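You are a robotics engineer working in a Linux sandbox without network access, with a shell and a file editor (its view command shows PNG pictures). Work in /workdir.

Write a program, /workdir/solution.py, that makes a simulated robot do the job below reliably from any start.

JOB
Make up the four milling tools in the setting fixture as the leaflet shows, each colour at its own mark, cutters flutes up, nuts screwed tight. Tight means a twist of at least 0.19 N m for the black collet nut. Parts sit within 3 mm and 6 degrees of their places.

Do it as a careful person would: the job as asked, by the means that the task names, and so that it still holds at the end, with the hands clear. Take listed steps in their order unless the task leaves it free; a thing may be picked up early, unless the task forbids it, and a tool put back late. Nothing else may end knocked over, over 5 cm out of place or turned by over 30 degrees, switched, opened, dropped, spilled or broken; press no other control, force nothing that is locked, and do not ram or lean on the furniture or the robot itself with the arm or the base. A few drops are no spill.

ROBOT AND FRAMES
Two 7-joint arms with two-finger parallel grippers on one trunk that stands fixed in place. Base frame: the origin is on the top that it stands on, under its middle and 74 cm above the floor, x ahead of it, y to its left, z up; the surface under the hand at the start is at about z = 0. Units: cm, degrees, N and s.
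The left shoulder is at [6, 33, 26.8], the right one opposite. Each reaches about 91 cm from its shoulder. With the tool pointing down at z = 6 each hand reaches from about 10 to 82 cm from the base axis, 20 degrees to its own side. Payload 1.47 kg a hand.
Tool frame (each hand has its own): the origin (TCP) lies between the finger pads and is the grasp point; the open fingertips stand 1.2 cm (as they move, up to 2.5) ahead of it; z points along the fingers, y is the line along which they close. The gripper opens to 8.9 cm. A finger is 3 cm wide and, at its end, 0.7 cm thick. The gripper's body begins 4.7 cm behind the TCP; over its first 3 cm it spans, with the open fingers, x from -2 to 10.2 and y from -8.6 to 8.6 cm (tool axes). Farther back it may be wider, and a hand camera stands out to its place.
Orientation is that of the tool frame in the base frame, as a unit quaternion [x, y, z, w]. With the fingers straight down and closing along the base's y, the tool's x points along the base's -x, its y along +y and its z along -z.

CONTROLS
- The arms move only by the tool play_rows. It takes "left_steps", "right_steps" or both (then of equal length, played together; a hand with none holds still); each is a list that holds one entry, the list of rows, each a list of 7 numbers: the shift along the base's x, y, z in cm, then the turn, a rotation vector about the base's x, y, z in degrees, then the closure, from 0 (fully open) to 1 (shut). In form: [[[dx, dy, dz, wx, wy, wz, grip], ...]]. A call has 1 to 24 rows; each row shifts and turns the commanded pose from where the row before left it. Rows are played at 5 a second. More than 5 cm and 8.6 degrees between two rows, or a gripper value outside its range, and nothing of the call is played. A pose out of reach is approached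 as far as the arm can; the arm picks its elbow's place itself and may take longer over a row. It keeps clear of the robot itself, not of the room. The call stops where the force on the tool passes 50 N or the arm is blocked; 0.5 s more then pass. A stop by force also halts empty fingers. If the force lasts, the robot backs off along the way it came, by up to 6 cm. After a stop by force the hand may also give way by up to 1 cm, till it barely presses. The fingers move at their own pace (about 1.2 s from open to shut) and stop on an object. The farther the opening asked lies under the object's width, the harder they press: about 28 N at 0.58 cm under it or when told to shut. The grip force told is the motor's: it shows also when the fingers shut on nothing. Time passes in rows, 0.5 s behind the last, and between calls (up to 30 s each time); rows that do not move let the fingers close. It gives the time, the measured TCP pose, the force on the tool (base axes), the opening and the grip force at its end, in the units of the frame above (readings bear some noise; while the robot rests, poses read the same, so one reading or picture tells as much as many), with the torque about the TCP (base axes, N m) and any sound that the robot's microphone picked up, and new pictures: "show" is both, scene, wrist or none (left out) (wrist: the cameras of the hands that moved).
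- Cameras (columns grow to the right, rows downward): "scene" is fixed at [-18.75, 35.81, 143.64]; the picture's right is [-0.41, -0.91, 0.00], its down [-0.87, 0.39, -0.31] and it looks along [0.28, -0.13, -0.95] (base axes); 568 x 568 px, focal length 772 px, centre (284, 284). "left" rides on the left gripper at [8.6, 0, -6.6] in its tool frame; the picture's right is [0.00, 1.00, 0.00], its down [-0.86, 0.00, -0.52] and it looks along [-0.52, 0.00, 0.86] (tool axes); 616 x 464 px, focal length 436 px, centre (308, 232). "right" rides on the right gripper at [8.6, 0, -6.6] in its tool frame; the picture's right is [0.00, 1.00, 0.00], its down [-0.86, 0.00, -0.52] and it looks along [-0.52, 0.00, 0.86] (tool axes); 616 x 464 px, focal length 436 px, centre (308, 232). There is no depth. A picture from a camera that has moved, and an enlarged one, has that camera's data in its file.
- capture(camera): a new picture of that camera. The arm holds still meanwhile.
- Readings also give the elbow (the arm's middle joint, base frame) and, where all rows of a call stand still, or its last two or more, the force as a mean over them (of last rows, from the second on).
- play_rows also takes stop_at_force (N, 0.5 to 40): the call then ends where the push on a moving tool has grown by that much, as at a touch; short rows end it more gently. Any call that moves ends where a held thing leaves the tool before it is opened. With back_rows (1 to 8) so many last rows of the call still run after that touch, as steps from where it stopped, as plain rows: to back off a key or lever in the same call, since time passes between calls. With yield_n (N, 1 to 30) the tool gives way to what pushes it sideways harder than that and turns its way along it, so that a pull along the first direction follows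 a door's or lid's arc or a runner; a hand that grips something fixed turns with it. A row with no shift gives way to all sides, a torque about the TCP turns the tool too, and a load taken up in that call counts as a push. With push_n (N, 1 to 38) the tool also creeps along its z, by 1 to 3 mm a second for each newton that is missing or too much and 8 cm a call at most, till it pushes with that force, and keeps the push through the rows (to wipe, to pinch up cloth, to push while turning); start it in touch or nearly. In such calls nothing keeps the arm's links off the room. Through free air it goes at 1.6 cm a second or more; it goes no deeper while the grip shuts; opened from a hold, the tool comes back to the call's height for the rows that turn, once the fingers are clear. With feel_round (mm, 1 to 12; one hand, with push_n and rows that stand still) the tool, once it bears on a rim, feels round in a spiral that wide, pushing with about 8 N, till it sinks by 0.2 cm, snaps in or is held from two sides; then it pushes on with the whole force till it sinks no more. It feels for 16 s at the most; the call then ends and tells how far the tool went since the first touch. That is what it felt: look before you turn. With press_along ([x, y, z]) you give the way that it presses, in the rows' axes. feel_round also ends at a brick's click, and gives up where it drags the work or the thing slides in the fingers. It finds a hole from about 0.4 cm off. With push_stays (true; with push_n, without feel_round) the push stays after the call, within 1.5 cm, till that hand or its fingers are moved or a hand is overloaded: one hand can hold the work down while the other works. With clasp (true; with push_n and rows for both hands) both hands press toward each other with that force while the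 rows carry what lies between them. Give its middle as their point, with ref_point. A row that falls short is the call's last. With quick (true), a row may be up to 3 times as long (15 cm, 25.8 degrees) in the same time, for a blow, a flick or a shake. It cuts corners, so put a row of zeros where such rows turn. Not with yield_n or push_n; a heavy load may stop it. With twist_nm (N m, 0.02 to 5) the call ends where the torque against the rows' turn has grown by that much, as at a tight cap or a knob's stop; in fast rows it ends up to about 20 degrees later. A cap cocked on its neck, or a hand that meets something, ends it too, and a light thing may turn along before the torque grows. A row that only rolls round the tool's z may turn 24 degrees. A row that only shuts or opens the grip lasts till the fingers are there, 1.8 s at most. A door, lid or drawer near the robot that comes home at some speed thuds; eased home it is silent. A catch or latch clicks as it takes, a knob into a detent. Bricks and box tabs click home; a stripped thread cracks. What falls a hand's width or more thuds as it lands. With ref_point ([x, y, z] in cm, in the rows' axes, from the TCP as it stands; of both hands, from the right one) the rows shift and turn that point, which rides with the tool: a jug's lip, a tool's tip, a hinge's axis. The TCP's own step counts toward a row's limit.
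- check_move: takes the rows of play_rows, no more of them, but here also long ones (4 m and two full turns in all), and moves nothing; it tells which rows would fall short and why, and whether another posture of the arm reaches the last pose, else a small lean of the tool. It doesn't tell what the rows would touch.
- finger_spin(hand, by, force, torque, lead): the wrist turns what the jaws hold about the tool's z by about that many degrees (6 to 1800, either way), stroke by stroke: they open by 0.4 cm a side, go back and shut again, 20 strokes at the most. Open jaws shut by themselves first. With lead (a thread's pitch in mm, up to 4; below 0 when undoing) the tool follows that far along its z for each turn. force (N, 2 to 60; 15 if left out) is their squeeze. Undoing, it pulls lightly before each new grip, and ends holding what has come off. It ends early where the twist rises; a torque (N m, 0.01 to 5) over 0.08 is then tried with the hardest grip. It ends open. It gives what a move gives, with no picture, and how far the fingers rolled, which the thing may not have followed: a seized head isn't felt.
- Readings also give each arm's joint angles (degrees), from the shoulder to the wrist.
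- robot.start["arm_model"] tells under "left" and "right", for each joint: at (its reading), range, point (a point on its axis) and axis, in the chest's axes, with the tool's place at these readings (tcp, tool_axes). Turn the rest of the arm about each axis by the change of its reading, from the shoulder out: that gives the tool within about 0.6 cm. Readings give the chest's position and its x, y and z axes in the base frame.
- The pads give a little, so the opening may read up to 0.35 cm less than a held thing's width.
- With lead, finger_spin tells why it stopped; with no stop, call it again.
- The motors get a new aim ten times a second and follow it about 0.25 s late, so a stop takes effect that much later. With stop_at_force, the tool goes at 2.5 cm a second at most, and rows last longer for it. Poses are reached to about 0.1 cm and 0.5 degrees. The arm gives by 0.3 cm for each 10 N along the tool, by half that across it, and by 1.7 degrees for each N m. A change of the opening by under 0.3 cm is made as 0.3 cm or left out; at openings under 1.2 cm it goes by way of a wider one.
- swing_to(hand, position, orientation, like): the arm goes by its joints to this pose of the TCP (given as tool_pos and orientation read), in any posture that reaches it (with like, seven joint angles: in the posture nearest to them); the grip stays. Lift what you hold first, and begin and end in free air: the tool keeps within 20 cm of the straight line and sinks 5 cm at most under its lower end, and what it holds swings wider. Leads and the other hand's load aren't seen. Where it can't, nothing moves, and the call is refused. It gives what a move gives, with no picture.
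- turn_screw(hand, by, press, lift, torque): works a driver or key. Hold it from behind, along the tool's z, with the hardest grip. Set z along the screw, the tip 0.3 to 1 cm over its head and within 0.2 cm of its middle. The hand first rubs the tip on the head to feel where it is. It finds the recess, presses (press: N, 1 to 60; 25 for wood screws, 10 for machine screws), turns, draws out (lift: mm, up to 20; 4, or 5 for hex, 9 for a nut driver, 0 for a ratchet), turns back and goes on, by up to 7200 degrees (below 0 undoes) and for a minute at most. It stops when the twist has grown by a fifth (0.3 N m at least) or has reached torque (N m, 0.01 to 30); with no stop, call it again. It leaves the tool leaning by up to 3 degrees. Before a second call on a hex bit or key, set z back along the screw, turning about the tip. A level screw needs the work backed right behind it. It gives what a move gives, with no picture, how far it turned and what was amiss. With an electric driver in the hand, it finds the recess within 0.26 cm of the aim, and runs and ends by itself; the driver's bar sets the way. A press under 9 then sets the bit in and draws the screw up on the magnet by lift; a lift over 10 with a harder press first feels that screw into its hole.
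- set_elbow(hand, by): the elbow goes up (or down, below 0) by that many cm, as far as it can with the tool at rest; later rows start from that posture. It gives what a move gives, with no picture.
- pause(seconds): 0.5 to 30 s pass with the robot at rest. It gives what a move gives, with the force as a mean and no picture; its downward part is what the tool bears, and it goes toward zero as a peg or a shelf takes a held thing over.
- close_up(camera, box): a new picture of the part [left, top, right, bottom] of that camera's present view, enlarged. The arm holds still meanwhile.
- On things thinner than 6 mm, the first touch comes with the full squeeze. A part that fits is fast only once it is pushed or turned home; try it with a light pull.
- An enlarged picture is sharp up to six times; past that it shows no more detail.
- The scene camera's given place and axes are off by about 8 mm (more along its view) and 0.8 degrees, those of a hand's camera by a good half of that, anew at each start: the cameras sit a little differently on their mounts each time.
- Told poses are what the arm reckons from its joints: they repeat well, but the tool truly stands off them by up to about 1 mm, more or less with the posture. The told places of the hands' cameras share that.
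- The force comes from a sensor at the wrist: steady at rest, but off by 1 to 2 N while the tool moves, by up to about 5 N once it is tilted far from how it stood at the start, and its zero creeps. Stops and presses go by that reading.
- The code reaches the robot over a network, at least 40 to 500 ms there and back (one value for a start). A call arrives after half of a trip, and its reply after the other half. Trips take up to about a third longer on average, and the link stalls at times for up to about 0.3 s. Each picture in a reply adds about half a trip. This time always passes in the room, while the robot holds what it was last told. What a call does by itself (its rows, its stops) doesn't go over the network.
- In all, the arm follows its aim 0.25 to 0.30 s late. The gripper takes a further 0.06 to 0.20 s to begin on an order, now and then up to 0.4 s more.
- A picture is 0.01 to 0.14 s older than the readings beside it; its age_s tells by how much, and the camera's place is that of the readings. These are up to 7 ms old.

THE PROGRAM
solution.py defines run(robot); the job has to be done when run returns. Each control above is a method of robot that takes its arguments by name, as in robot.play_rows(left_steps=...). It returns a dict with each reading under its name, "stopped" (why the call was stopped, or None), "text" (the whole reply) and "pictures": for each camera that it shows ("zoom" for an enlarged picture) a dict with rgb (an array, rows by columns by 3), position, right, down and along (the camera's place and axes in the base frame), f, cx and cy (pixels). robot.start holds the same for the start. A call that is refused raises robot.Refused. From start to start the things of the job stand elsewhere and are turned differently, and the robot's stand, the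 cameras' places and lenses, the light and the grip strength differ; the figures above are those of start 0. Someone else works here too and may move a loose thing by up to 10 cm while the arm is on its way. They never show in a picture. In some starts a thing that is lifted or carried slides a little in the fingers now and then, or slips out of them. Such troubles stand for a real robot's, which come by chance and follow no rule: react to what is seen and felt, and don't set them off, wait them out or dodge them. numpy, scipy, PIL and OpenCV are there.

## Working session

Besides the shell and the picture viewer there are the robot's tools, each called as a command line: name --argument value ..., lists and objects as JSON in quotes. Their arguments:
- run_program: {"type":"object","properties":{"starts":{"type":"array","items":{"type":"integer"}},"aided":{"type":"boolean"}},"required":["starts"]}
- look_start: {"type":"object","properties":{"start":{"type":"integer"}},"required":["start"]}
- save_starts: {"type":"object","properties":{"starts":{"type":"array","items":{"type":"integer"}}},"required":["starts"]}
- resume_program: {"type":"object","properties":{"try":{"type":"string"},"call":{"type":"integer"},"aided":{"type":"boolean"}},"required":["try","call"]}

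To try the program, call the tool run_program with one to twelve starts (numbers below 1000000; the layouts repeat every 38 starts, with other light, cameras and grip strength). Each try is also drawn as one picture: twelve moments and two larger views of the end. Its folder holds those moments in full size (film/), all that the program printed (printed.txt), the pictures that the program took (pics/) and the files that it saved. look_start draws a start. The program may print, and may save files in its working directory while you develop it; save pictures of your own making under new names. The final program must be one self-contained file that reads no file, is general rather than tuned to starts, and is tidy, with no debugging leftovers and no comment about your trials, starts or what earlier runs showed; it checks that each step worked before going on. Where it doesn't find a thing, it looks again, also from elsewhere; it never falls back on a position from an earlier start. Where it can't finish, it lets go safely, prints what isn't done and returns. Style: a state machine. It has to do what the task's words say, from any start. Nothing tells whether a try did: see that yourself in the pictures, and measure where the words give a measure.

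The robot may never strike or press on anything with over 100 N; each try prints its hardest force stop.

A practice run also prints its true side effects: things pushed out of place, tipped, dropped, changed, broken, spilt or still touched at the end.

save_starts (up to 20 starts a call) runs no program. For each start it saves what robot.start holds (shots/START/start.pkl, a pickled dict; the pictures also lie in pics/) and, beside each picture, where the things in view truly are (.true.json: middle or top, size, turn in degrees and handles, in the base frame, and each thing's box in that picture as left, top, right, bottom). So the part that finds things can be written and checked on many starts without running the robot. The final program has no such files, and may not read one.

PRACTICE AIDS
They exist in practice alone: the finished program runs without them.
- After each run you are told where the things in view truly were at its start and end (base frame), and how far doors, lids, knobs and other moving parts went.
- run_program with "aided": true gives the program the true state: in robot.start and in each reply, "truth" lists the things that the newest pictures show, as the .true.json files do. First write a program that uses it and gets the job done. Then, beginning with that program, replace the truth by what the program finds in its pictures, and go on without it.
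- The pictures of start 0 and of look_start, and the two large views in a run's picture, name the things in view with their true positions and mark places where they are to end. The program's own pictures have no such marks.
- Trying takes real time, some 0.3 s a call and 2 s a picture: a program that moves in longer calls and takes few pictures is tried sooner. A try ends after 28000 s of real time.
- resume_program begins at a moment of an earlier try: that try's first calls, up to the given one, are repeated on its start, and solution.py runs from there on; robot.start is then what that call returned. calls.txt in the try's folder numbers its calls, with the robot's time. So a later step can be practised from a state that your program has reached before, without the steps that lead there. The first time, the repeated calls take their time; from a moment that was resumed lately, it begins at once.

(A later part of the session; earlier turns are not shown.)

run_program --starts '[608,609,611,613,615,618,620,623,625,641,644,645]'

```text
start 608: the program ran to its end; ended at 1097 s after 399 calls; force stops 0; side effects: none; picture: runs/056_start608/film.png
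truly, at the start (base frame, cm): red tool holder middle [30.1, 55.5, 6.8], turned -43.0 degrees; red collet middle [33.1, -22.3, 2.3], turned -92.0 degrees; red milling cutter middle [44.6, -30.8, 4.8], turned -76.0 degrees; yellow tool holder middle [21.7, 52.2, 6.8], turned -108.0 degrees; yellow collet middle [32.8, -33.1, 2.3], turned -92.0 degrees; yellow milling cutter middle [42.0, -20.3, 4.8], turned -76.0 degrees; green tool holder middle [33.4, 47.1, 6.8], turned 2.0 degrees; green collet middle [33.3, -16.9, 2.3], turned -92.0 degrees; green milling cutter middle [43.3, -25.5, 4.8], turned -76.0 degrees; blue tool holder middle [25.0, 43.8, 6.8], turned -58.0 degrees; blue collet middle [33.0, -27.7, 2.3], turned -92.0 degrees; blue milling cutter middle [40.7, -15.1, 4.8], turned -76.0 degrees; black collet nut middle [22.0, -14.3, 1.3], turned 121.0 degrees; holder stand middle [27.5, 49.7, 3.9], turned -68.0 degrees; leaflet middle [52.8, 22.7, 13.3], turned -99.0 degrees; cutter block middle [42.7, -22.9, 1.4], turned -76.0 degrees
truly, at the end (base frame, cm): red tool holder middle [29.0, 28.6, 6.8], turned -91.0 degrees; red collet middle [29.0, 28.6, 12.3], turned -40.0 degrees; red milling cutter middle [29.0, 28.6, 14.6], turned -11.0 degrees; yellow tool holder middle [29.0, 19.6, 6.8], turned 89.0 degrees; yellow milling cutter middle [29.0, 19.6, 14.6], turned -31.0 degrees; green tool holder middle [29.0, 10.5, 6.8], turned -91.0 degrees; green collet middle [29.0, 10.5, 12.3], turned -61.0 degrees; green milling cutter middle [29.0, 10.5, 14.6], turned -26.0 degrees; blue tool holder middle [29.0, 1.5, 6.8], turned -91.0 degrees; blue collet middle [29.0, 1.5, 12.3], turned -83.0 degrees; blue milling cutter middle [29.0, 1.5, 14.6],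 turned -78.0 degrees; black collet nut middle [29.0, 28.6, 13.0], turned 174.0 degrees; black collet nut middle [29.0, 19.6, 13.0], turned 154.0 degrees; black collet nut middle [29.0, 10.5, 13.0], turned 148.0 degrees; holder stand middle [27.5, 49.7, 3.9], turned -68.0 degrees
All four tools are made up.

start 609: the program ran to its end; ended at 1008 s after 409 calls; force stops 0; side effects: none; picture: runs/056_start609/film.png
truly, at the start (base frame, cm): red tool holder middle [40.1, 56.4, 6.8], turned -33.0 degrees; red collet middle [33.3, -21.9, 2.3], turned -101.0 degrees; red milling cutter middle [44.8, -26.5, 4.8], turned -99.0 degrees; yellow tool holder middle [32.5, 51.7, 6.8], turned -98.0 degrees; yellow collet middle [31.3, -32.5, 2.3], turned -101.0 degrees; yellow milling cutter middle [46.6, -15.8, 4.8], turned -99.0 degrees; green tool holder middle [44.9, 48.8, 6.8], turned 12.0 degrees; green collet middle [34.3, -16.5, 2.3], turned -101.0 degrees; green milling cutter middle [45.7, -21.1, 4.8], turned -99.0 degrees; blue tool holder middle [37.2, 44.0, 6.8], turned -48.0 degrees; blue collet middle [32.3, -27.2, 2.3], turned -101.0 degrees; blue milling cutter middle [47.5, -10.5, 4.8], turned -99.0 degrees; black collet nut middle [13.5, 2.8, 1.3], turned 59.0 degrees; black collet nut middle [14.1, -17.7, 1.3], turned 77.0 degrees; black collet nut middle [20.4, -33.1, 1.3], turned 55.0 degrees; holder stand middle [38.7, 50.2, 3.9], turned -58.0 degrees
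truly, at the end (base frame, cm): red tool holder middle [29.0, 28.5, 6.8], turned -91.0 degrees; red collet middle [29.0, 28.5, 12.3], turned -50.0 degrees; red milling cutter middle [29.0, 28.5, 14.6], turned -54.0 degrees; yellow tool holder middle [29.0, 19.5, 6.8], turned 89.0 degrees; yellow collet middle [29.0, 19.5, 12.3], turned -36.0 degrees; yellow milling cutter middle [29.0, 19.5, 14.6], turned -81.0 degrees; green tool holder middle [29.0, 10.5, 6.8], turned -91.0 degrees; green collet middle [29.0, 10.5, 12.3], turned -87.0 degrees; green milling cutter middle [29.0, 10.5, 14.6], turned -92.0 degrees; blue tool holder middle [29.0, 1.6, 6.8], turned -91.0 degrees; black collet nut middle [29.0, 28.5, 13.0], turned 130.0 degrees; black collet nut middle [29.0, 19.5, 13.0], turned 151.0 degrees; holder stand middle [38.6, 50.2, 3.9], turned -58.0 degrees
All four tools are made up.

start 611: the program ran to its end; ended at 942 s after 398 calls; force stops 0; side effects: none; picture: runs/056_start611/film.png
truly, at the start (base frame, cm): red tool holder middle [28.4, 38.0, 6.8], turned -47.0 degrees; red collet middle [33.3, -38.4, 2.3], turned -98.0 degrees; red milling cutter middle [46.8, -48.3, 4.8], turned -81.0 degrees; yellow tool holder middle [19.8, 35.3, 6.8], turned -112.0 degrees; yellow collet middle [31.7, -49.1, 2.3], turned -98.0 degrees; yellow milling cutter middle [45.1, -37.6, 4.8], turned -81.0 degrees; green tool holder middle [31.1, 29.4, 6.8], turned -2.0 degrees; green collet middle [34.1, -33.1, 2.3], turned -98.0 degrees; green milling cutter middle [45.9, -43.0, 4.8], turned -81.0 degrees; blue tool holder middle [22.5, 26.7, 6.8], turned -62.0 degrees; blue collet middle [32.5, -43.7, 2.3], turned -98.0 degrees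; blue milling cutter middle [44.2, -32.3, 4.8], turned -81.0 degrees; black collet nut middle [17.6, -29.5, 1.3], turned 118.0 degrees; black collet nut middle [19.4, -38.0, 1.3], turned 93.0 degrees; black collet nut middle [18.5, -44.6, 1.3], turned 77.0 degrees; black collet nut middle [18.1, -51.4, 1.3], turned 65.0 degrees
truly, at the end (base frame, cm): red tool holder middle [29.0, 8.5, 6.8], turned -91.0 degrees; yellow tool holder middle [29.0, -0.5, 6.8], turned 89.0 degrees; yellow collet middle [29.0, -0.5, 12.3], turned -10.0 degrees; yellow milling cutter middle [29.0, -0.4, 14.6], turned -20.0 degrees; green tool holder middle [29.0, -9.5, 6.8], turned -91.0 degrees; green milling cutter middle [29.0, -9.4, 14.6], turned -21.0 degrees; blue tool holder middle [29.0, -18.5, 6.8], turned -91.0 degrees; blue milling cutter middle [29.0, -18.5, 14.6], turned -51.0 degrees; black collet nut middle [29.0, -0.5, 13.0], turned -146.0 degrees; black collet nut middle [29.0, -9.5, 13.0], turned 166.0 degrees; black collet nut middle [29.0, -18.5, 13.0], turned 155.0 degrees
All four tools are made up.

start 613: the program ran to its end; ended at 990 s after 427 calls; force stops 0; side effects: none; picture: runs/056_start613/film.png
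truly, at the start (base frame, cm): red tool holder middle [27.6, 43.9, 6.8], turned -56.0 degrees; red collet middle [31.4, -29.0, 2.3], turned -88.0 degrees; red milling cutter middle [41.3, -30.8, 4.8], turned -96.0 degrees; yellow tool holder middle [18.8, 42.4, 6.8], turned -121.0 degrees; yellow collet middle [31.7, -39.8, 2.3], turned -88.0 degrees; yellow milling cutter middle [42.5, -20.0, 4.8], turned -96.0 degrees; green tool holder middle [29.1, 35.0, 6.8], turned -11.0 degrees; green collet middle [31.2, -23.6, 2.3], turned -88.0 degrees; green milling cutter middle [41.9, -25.4, 4.8], turned -96.0 degrees; blue tool holder middle [20.2, 33.5, 6.8], turned -71.0 degrees; blue collet middle [31.5, -34.4, 2.3], turned -88.0 degrees; blue milling cutter middle [43.0, -14.7, 4.8], turned -96.0 degrees; leaflet middle [50.8, 15.8, 13.3], turned -82.0 degrees; holder stand middle [23.9, 38.7, 3.9], turned -81.0 degrees; cutter block middle [42.2, -22.7, 1.4], turned -96.0 degrees
truly, at the end (base frame, cm): red tool holder middle [29.0, 18.5, 6.8], turned -91.0 degrees; red collet middle [29.0, 18.5, 12.3], turned -54.0 degrees; red milling cutter middle [29.0, 18.6, 14.6], turned -35.0 degrees; yellow tool holder middle [29.0, 9.5, 6.8], turned 89.0 degrees; yellow collet middle [29.0, 9.5, 12.3], turned -14.0 degrees; yellow milling cutter middle [29.0, 9.5, 14.6], turned -57.0 degrees; green tool holder middle [29.0, 0.5, 6.8], turned -91.0 degrees; green milling cutter middle [29.0, 0.5, 14.6], turned -54.0 degrees; blue tool holder middle [29.0, -8.5, 6.8], turned -91.0 degrees; blue milling cutter middle [29.0, -8.5, 14.6], turned -106.0 degrees; black collet nut middle [29.0, 9.5, 13.0], turned 96.0 degrees; black collet nut middle [29.0, 18.5, 13.0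], turned 90.0 degrees; black collet nut middle [29.0, 0.5, 13.0], turned 109.0 degrees; black collet nut middle [29.0, -8.5, 13.0], turned 117.0 degrees; holder stand middle [23.9, 38.7, 3.9], turned -81.0 degrees
All four tools are made up.

start 615: the program ran to its end; ended at 1010 s after 403 calls; force stops 0; side effects: none; picture: runs/056_start615/film.png
truly, at the start (base frame, cm): red tool holder middle [35.5, 37.2, 6.8], turned -46.0 degrees; red collet middle [32.7, -42.4, 2.3], turned -85.0 degrees; red milling cutter middle [43.6, -50.0, 4.8], turned -94.0 degrees; yellow tool holder middle [27.0, 34.2, 6.8], turned -111.0 degrees; yellow collet middle [33.7, -53.2, 2.3], turned -85.0 degrees; yellow milling cutter middle [44.4, -39.2, 4.8], turned -94.0 degrees; green tool holder middle [38.4, 28.6, 6.8], turned -1.0 degrees; green collet middle [32.3, -37.0, 2.3], turned -85.0 degrees; green milling cutter middle [44.0, -44.6, 4.8], turned -94.0 degrees; blue tool holder middle [29.9, 25.7, 6.8], turned -61.0 degrees; blue collet middle [33.2, -47.8, 2.3], turned -85.0 degrees; blue milling cutter middle [44.8, -33.8, 4.8], turned -94.0 degrees; black collet nut middle [16.2, -20.3, 1.3], turned 59.0 degrees; black collet nut middle [15.7, -38.5, 1.3], turned 85.0 degrees; black collet nut middle [22.9, -36.3, 1.3], turned 127.0 degrees; black collet nut middle [12.7, -51.8, 1.3], turned 58.0 degrees
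truly, at the end (base frame, cm): red tool holder middle [29.0, 8.5, 6.8], turned -91.0 degrees; red milling cutter middle [29.0, 8.5, 14.6], turned -10.0 degrees; yellow tool holder middle [29.0, -0.5, 6.8], turned 89.0 degrees; yellow milling cutter middle [29.0, -0.5, 14.6], turned -30.0 degrees; green tool holder middle [29.0, -9.5, 6.8], turned -91.0 degrees; green milling cutter middle [29.0, -9.5, 14.6], turned -33.0 degrees; blue tool holder middle [29.0, -18.5, 6.8], turned -91.0 degrees; blue milling cutter middle [29.1, -18.5, 14.6], turned -62.0 degrees; black collet nut middle [29.0, 8.5, 13.0], turned 70.0 degrees; black collet nut middle [29.0, -9.5, 13.0], turned -170.0 degrees; black collet nut middle [29.0, -0.5, 13.0], turned -162.0 degrees; black collet nut middle [29.0, -18.5, 13.0], turned 147.0 degrees; collet block middle [33.0, -45.1, 0.9], turned -85.0 degrees
All four tools are made up.

start 618: the program ran to its end; ended at 1508 s after 681 calls; force stops 0; side effects: none; picture: runs/056_start618/film.png
truly, at the start (base frame, cm): red tool holder middle [37.2, -41.8, 6.8], turned 130.0 degrees; red collet middle [33.4, 37.7, 2.3], turned 95.0 degrees; red milling cutter middle [22.7, 45.7, 4.8], turned 74.0 degrees; yellow tool holder middle [45.9, -39.5, 6.8], turned 65.0 degrees; yellow collet middle [32.6, 48.4, 2.3], turned 95.0 degrees; yellow milling cutter middle [19.7, 35.3, 4.8], turned 74.0 degrees; green tool holder middle [34.9, -33.1, 6.8], turned 175.0 degrees; green collet middle [33.8, 32.3, 2.3], turned 95.0 degrees; green milling cutter middle [21.2, 40.5, 4.8], turned 74.0 degrees; blue tool holder middle [43.6, -30.8, 6.8], turned 115.0 degrees; blue collet middle [33.0, 43.1, 2.3], turned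 95.0 degrees; blue milling cutter middle [18.2, 30.1, 4.8], turned 74.0 degrees; black collet nut middle [50.1, 12.4, 1.3], turned -115.0 degrees; black collet nut middle [48.1, 21.6, 1.3], turned -72.0 degrees; black collet nut middle [43.3, 28.0, 1.3], turned -89.0 degrees; black collet nut middle [49.9, 43.6, 1.3], turned -91.0 degrees
truly, at the end (base frame, cm): red tool holder middle [36.0, -13.5, 6.8], turned -91.0 degrees; red milling cutter middle [36.0, -13.5, 14.6], turned -22.0 degrees; yellow tool holder middle [36.0, -4.5, 6.8], turned 89.0 degrees; yellow collet middle [36.0, -4.5, 12.3], turned 6.0 degrees; yellow milling cutter middle [35.9, -4.5, 14.6], turned 11.0 degrees; green tool holder middle [36.0, 4.5, 6.8], turned -91.0 degrees; green collet middle [36.0, 4.4, 12.3], turned 54.0 degrees; green milling cutter middle [36.0, 4.4, 14.6], turned 2.0 degrees; blue tool holder middle [36.0, 13.5, 6.8], turned -90.0 degrees; blue collet middle [36.1, 13.5, 12.3], turned 41.0 degrees; blue milling cutter middle [18.2, 30.2, 4.8], turned 64.0 degrees; black collet nut middle [36.0, -13.5, 13.0], turned 139.0 degrees; black collet nut middle [36.0, -4.5, 13.0], turned -103.0 degrees; black collet nut middle [36.0, 4.5, 13.0], turned -135.0 degrees; black collet nut middle [49.9, 43.6, 1.3], turned -91.0 degrees
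grasp: the blue cutter has left the fingers
search: the blue cutter is nowhere to be seen
search: the blue cutter is nowhere to be seen
Not done: blue cutter not fitted, blue nut not fitted, blue nut not tight

start 620: the program ran to its end; ended at 1020 s after 402 calls; force stops 0; side effects: none; picture: runs/056_start620/film.png
truly, at the start (base frame, cm): red tool holder middle [25.6, 55.3, 6.8], turned -33.0 degrees; red collet middle [32.3, -19.3, 2.3], turned -101.0 degrees; red milling cutter middle [45.0, -19.3, 4.8], turned -81.0 degrees; yellow tool holder middle [18.0, 50.6, 6.8], turned -98.0 degrees; yellow collet middle [30.2, -29.9, 2.3], turned -101.0 degrees; yellow milling cutter middle [43.4, -8.6, 4.8], turned -81.0 degrees; green tool holder middle [30.4, 47.7, 6.8], turned 12.0 degrees; green collet middle [33.3, -14.0, 2.3], turned -101.0 degrees; green milling cutter middle [44.2, -14.0, 4.8], turned -81.0 degrees; blue tool holder middle [22.7, 42.9, 6.8], turned -48.0 degrees; blue collet middle [31.2, -24.6, 2.3], turned -101.0 degrees; blue milling cutter middle [42.5, -3.3, 4.8], turned -81.0 degrees; black collet nut middle [11.2, -7.5, 1.3], turned 64.0 degrees; black collet nut middle [20.1, -8.4, 1.3], turned 63.0 degrees; black collet nut middle [11.3, -20.4, 1.3], turned 80.0 degrees; black collet nut middle [16.7, -27.2, 1.3], turned 104.0 degrees
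truly, at the end (base frame, cm): red tool holder middle [29.0, 28.5, 6.8], turned -91.0 degrees; red collet middle [29.0, 28.5, 12.3], turned -51.0 degrees; red milling cutter middle [29.0, 28.5, 14.6], turned -42.0 degrees; yellow tool holder middle [29.0, 19.5, 6.8], turned 89.0 degrees; yellow collet middle [29.0, 19.5, 12.3], turned -62.0 degrees; yellow milling cutter middle [28.9, 19.5, 14.6], turned -64.0 degrees; green tool holder middle [29.0, 10.5, 6.8], turned -91.0 degrees; green milling cutter middle [29.0, 10.6, 14.6], turned -46.0 degrees; blue tool holder middle [29.0, 1.5, 6.8], turned -91.0 degrees; blue milling cutter middle [28.9, 1.5, 14.6], turned -64.0 degrees; black collet nut middle [29.0, 19.5, 13.0], turned 51.0 degrees; black collet nut middle [29.0, 28.5, 13.0], turned 122.0 degrees; black collet nut middle [29.0, 10.5, 13.0], turned 77.0 degrees; black collet nut middle [29.0, 1.5, 13.0], turned 10.0 degrees; holder stand middle [24.1, 49.1, 3.9], turned -58.0 degrees
All four tools are made up.

start 623: the program ran to its end; ended at 955 s after 417 calls; force stops 0; side effects: none; picture: runs/056_start623/film.png
truly, at the start (base frame, cm): red tool holder middle [33.3, 56.2, 6.8], turned -82.0 degrees; yellow tool holder middle [24.6, 58.8, 6.8], turned -147.0 degrees; yellow milling cutter middle [46.6, -17.0, 4.8], turned -108.0 degrees; green tool holder middle [30.7, 47.6, 6.8], turned -37.0 degrees; blue tool holder middle [22.0, 50.2, 6.8], turned -97.0 degrees; blue milling cutter middle [48.3, -11.9, 4.8], turned -108.0 degrees; black collet nut middle [11.5, 0.9, 1.3], turned 128.0 degrees; black collet nut middle [19.0, -8.4, 1.3], turned 124.0 degrees; black collet nut middle [14.4, -19.7, 1.3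], turned 127.0 degrees; black collet nut middle [20.4, -29.0, 1.3], turned 102.0 degrees; leaflet middle [51.7, 17.6, 13.3], turned -80.0 degrees; holder stand middle [27.7, 53.2, 3.9], turned -107.0 degrees; cutter block middle [45.8, -19.6, 1.4], turned -108.0 degrees
truly, at the end (base frame, cm): red tool holder middle [29.0, 28.5, 6.8], turned -91.0 degrees; red collet middle [29.0, 28.5, 12.3], turned -43.0 degrees; red milling cutter middle [29.0, 28.6, 14.6], turned -63.0 degrees; yellow tool holder middle [29.0, 19.5, 6.8], turned 89.0 degrees; yellow collet middle [29.0, 19.5, 12.3], turned -38.0 degrees; yellow milling cutter middle [29.0, 19.5, 14.6], turned -89.0 degrees; green tool holder middle [29.0, 10.5, 6.8], turned -91.0 degrees; green collet middle [29.0, 10.5, 12.3], turned -80.0 degrees; green milling cutter middle [29.0, 10.6, 14.6], turned -62.0 degrees; blue tool holder middle [29.0, 1.5, 6.8], turned 89.0 degrees; blue milling cutter middle [29.0, 1.5, 14.6], turned -118.0 degrees; black collet nut middle [29.0, 28.5, 13.0], turned 121.0 degrees; black collet nut middle [29.0, 19.5, 13.0], turned 163.0 degrees; black collet nut middle [29.0, 10.5, 13.0], turned 121.0 degrees; black collet nut middle [29.0, 1.5, 13.0], turned 125.0 degrees; holder stand middle [27.6, 53.2, 3.9], turned -107.0 degrees
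All four tools are made up.

start 625: the program ran to its end; ended at 890 s after 399 calls; force stops 0; side effects: none; picture: runs/056_start625/film.png
truly, at the start (base frame, cm): red tool holder middle [42.2, 48.8, 6.8], turned -48.0 degrees; red collet middle [34.9, -31.6, 2.3], turned -91.0 degrees; yellow tool holder middle [33.6, 46.1, 6.8], turned -113.0 degrees; yellow collet middle [34.8, -42.4, 2.3], turned -91.0 degrees; yellow milling cutter middle [44.3, -27.9, 4.8], turned -92.0 degrees; green tool holder middle [44.9, 40.2, 6.8], turned -3.0 degrees; green collet middle [35.0, -26.2, 2.3], turned -91.0 degrees; blue tool holder middle [36.3, 37.5, 6.8], turned -63.0 degrees; blue collet middle [34.9, -37.0, 2.3], turned -91.0 degrees; blue milling cutter middle [44.6, -22.6, 4.8], turned -92.0 degrees; black collet nut middle [17.4, -17.7, 1.3], turned 79.0 degrees; black collet nut middle [16.6, -26.7, 1.3], turned 84.0 degrees; black collet nut middle [28.0, -33.7, 1.3], turned 81.0 degrees; black collet nut middle [19.3, -42.2, 1.3], turned 109.0 degrees; holder stand middle [39.3, 43.2, 3.9], turned -73.0 degrees; leaflet middle [55.4, 4.7, 13.3], turned -85.0 degrees
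truly, at the end (base frame, cm): red tool holder middle [29.0, 18.6, 6.8], turned -91.0 degrees; red collet middle [29.0, 18.6, 12.3], turned -29.0 degrees; red milling cutter middle [29.0, 18.6, 14.6], turned -17.0 degrees; yellow tool holder middle [29.0, 9.5, 6.8], turned 89.0 degrees; yellow collet middle [29.0, 9.4, 12.3], turned -4.0 degrees; yellow milling cutter middle [29.0, 9.4, 14.6], turned -40.0 degrees; green tool holder middle [29.0, 0.5, 6.8], turned -91.0 degrees; green collet middle [29.0, 0.5, 12.3], turned -84.0 degrees; green milling cutter middle [29.0, 0.5, 14.6], turned -38.0 degrees; blue tool holder middle [29.0, -8.5, 6.8], turned -91.0 degrees; blue milling cutter middle [29.0, -8.4, 14.6], turned -72.0 degrees; black collet nut middle [29.0, 18.6, 13.0], turned 81.0 degrees; black collet nut middle [29.0, 9.5, 13.0], turned -171.0 degrees; black collet nut middle [29.0, 0.5, 13.0], turned 136.0 degrees; black collet nut middle [29.0, -8.5, 13.0], turned -170.0 degrees; holder stand middle [39.3, 43.1, 3.9], turned -73.0 degrees
All four tools are made up.

start 641: the program ran to its end; ended at 1007 s after 458 calls; force stops 0; side effects: none; picture: runs/056_start641/film.png
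truly, at the start (base frame, cm): red tool holder middle [31.2, -40.5, 6.8], turned 78.0 degrees; red collet middle [35.0, 34.6, 2.3], turned 92.0 degrees; red milling cutter middle [24.8, 46.3, 4.8], turned 87.0 degrees; yellow tool holder middle [38.4, -45.9, 6.8], turned 13.0 degrees; yellow collet middle [34.6, 45.4, 2.3], turned 92.0 degrees; yellow milling cutter middle [24.2, 35.5, 4.8], turned 87.0 degrees; green tool holder middle [36.5, -33.3, 6.8], turned 123.0 degrees; green collet middle [35.2, 29.2, 2.3], turned 92.0 degrees; green milling cutter middle [24.5, 40.9, 4.8], turned 87.0 degrees; blue tool holder middle [43.8, -38.6, 6.8], turned 63.0 degrees; blue collet middle [34.8, 40.0, 2.3], turned 92.0 degrees; blue milling cutter middle [23.8, 30.1, 4.8], turned 87.0 degrees; black collet nut middle [52.9, 11.6, 1.3], turned -109.0 degrees; black collet nut middle [46.5, 27.7, 1.3], turned -54.0 degrees; black collet nut middle [41.5, 39.3, 1.3], turned -89.0 degrees; black collet nut middle [54.2, 44.0, 1.3], turned -116.0 degrees
truly, at the end (base frame, cm): red tool holder middle [36.0, -13.5, 6.8], turned 89.0 degrees; red milling cutter middle [36.0, -13.5, 14.6], turned -8.0 degrees; yellow tool holder middle [36.0, -4.5, 6.8], turned 89.0 degrees; yellow milling cutter middle [36.0, -4.5, 14.6], turned 26.0 degrees; green tool holder middle [36.0, 4.5, 6.8], turned -91.0 degrees; green collet middle [36.0, 4.4, 12.3], turned 57.0 degrees; green milling cutter middle [36.0, 4.4, 14.6], turned 19.0 degrees; blue tool holder middle [36.0, 13.5, 6.8], turned 89.0 degrees; blue collet middle [36.0, 13.5, 12.3], turned 44.0 degrees; blue milling cutter middle [36.0, 13.5, 14.6], turned 62.0 degrees; black collet nut middle [36.0, -13.5, 13.0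], turned -143.0 degrees; black collet nut middle [36.0, -4.5, 13.0], turned -96.0 degrees; black collet nut middle [36.0, 4.5, 13.0], turned 165.0 degrees; black collet nut middle [36.0, 13.5, 13.0], turned -156.0 degrees; holder stand middle [37.4, -39.6, 3.9], turned 53.0 degrees
approach: the black nut is no longer where it was
All four tools are made up.

start 644: the program ran to its end; ended at 1111 s after 428 calls; force stops 0; side effects: none; picture: runs/056_start644/film.png
truly, at the start (base frame, cm): red tool holder middle [43.3, 56.5, 6.8], turned -63.0 degrees; red collet middle [32.6, -20.4, 2.3], turned -98.0 degrees; red milling cutter middle [50.8, -26.6, 4.8], turned -114.0 degrees; yellow tool holder middle [34.3, 56.2, 6.8], turned -128.0 degrees; yellow collet middle [31.1, -31.1, 2.3], turned -98.0 degrees; yellow milling cutter middle [55.2, -16.8, 4.8], turned -114.0 degrees; green tool holder middle [43.7, 47.5, 6.8], turned -18.0 degrees; green collet middle [33.3, -15.1, 2.3], turned -98.0 degrees; green milling cutter middle [53.0, -21.7, 4.8], turned -114.0 degrees; blue tool holder middle [34.7, 47.2, 6.8], turned -78.0 degrees; blue collet middle [31.9, -25.8, 2.3], turned -98.0 degrees; blue milling cutter middle [57.5, -11.8, 4.8], turned -114.0 degrees; black collet nut middle [14.8, -1.5, 1.3], turned 64.0 degrees; black collet nut middle [15.3, -9.5, 1.3], turned 84.0 degrees; black collet nut middle [13.0, -20.1, 1.3], turned 93.0 degrees; black collet nut middle [23.9, -21.3, 1.3], turned 93.0 degrees
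truly, at the end (base frame, cm): red tool holder middle [29.0, 28.5, 6.8], turned -91.0 degrees; red collet middle [29.0, 28.5, 12.3], turned -56.0 degrees; red milling cutter middle [29.0, 28.5, 14.6], turned -54.0 degrees; yellow tool holder middle [29.0, 19.5, 6.8], turned 89.0 degrees; yellow collet middle [29.0, 19.6, 12.3], turned -37.0 degrees; yellow milling cutter middle [29.0, 19.6, 14.6], turned -67.0 degrees; green tool holder middle [29.0, 10.5, 6.8], turned -91.0 degrees; green collet middle [29.0, 10.5, 12.3], turned -86.0 degrees; green milling cutter middle [29.0, 10.5, 14.6], turned -67.0 degrees; blue tool holder middle [29.0, 1.5, 6.8], turned 89.0 degrees; blue milling cutter middle [28.9, 1.5, 14.6], turned -90.0 degrees; black collet nut middle [29.0, 28.5, 13.0], turned 132.0 degrees; black collet nut middle [29.0, 19.5, 13.0], turned 128.0 degrees; black collet nut middle [29.0, 1.5, 13.0], turned 53.0 degrees; black collet nut middle [29.0, 10.5, 13.0], turned 114.0 degrees; holder stand middle [38.9, 51.8, 3.9], turned -88.0 degrees
All four tools are made up.

start 645: the program ran to its end; ended at 1211 s after 563 calls; force stops 0; side effects: none; picture: runs/056_start645/film.png
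truly, at the start (base frame, cm): red tool holder middle [35.5, 35.5, 6.8], turned -59.0 degrees; red collet middle [31.9, -37.2, 2.3], turned -97.0 degrees; red milling cutter middle [44.9, -38.1, 4.8], turned -85.0 degrees; yellow tool holder middle [26.5, 34.6, 6.8], turned -124.0 degrees; yellow collet middle [30.6, -48.0, 2.3], turned -97.0 degrees; yellow milling cutter middle [44.1, -27.3, 4.8], turned -85.0 degrees; green tool holder middle [36.4, 26.6, 6.8], turned -14.0 degrees; green collet middle [32.6, -31.9, 2.3], turned -97.0 degrees; green milling cutter middle [44.5, -32.7, 4.8], turned -85.0 degrees; blue tool holder middle [27.5, 25.6, 6.8], turned -74.0 degrees; blue collet middle [31.3, -42.6, 2.3], turned -97.0 degrees; blue milling cutter middle [43.6, -21.9, 4.8], turned -85.0 degrees; black collet nut middle [19.5, -25.2, 1.3], turned 83.0 degrees; black collet nut middle [14.7, -40.2, 1.3], turned 106.0 degrees; black collet nut middle [22.2, -35.1, 1.3], turned 87.0 degrees; holder stand middle [31.5, 30.6, 3.9], turned -84.0 degrees
truly, at the end (base frame, cm): red tool holder middle [29.0, 8.5, 6.8], turned -91.0 degrees; yellow tool holder middle [29.0, -0.5, 6.8], turned 89.0 degrees; green tool holder middle [29.0, -9.5, 6.8], turned -91.0 degrees; green collet middle [29.0, -9.5, 12.3], turned -54.0 degrees; green milling cutter middle [29.0, -9.5, 14.6], turned -41.0 degrees; blue tool holder middle [29.0, -18.5, 6.8], turned -91.0 degrees; blue collet middle [29.0, -18.5, 12.3], turned -44.0 degrees; blue milling cutter middle [29.0, -18.5, 14.6], turned -98.0 degrees; black collet nut middle [29.0, -9.5, 13.0], turned 134.0 degrees; black collet nut middle [29.0, -18.5, 13.0], turned -83.0 degrees
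carry: the red holder has left the fingers
approach: the black nut is no longer where it was
carry: the black nut has left the fingers
carry: the black nut has left the fingers
All four tools are made up.
```

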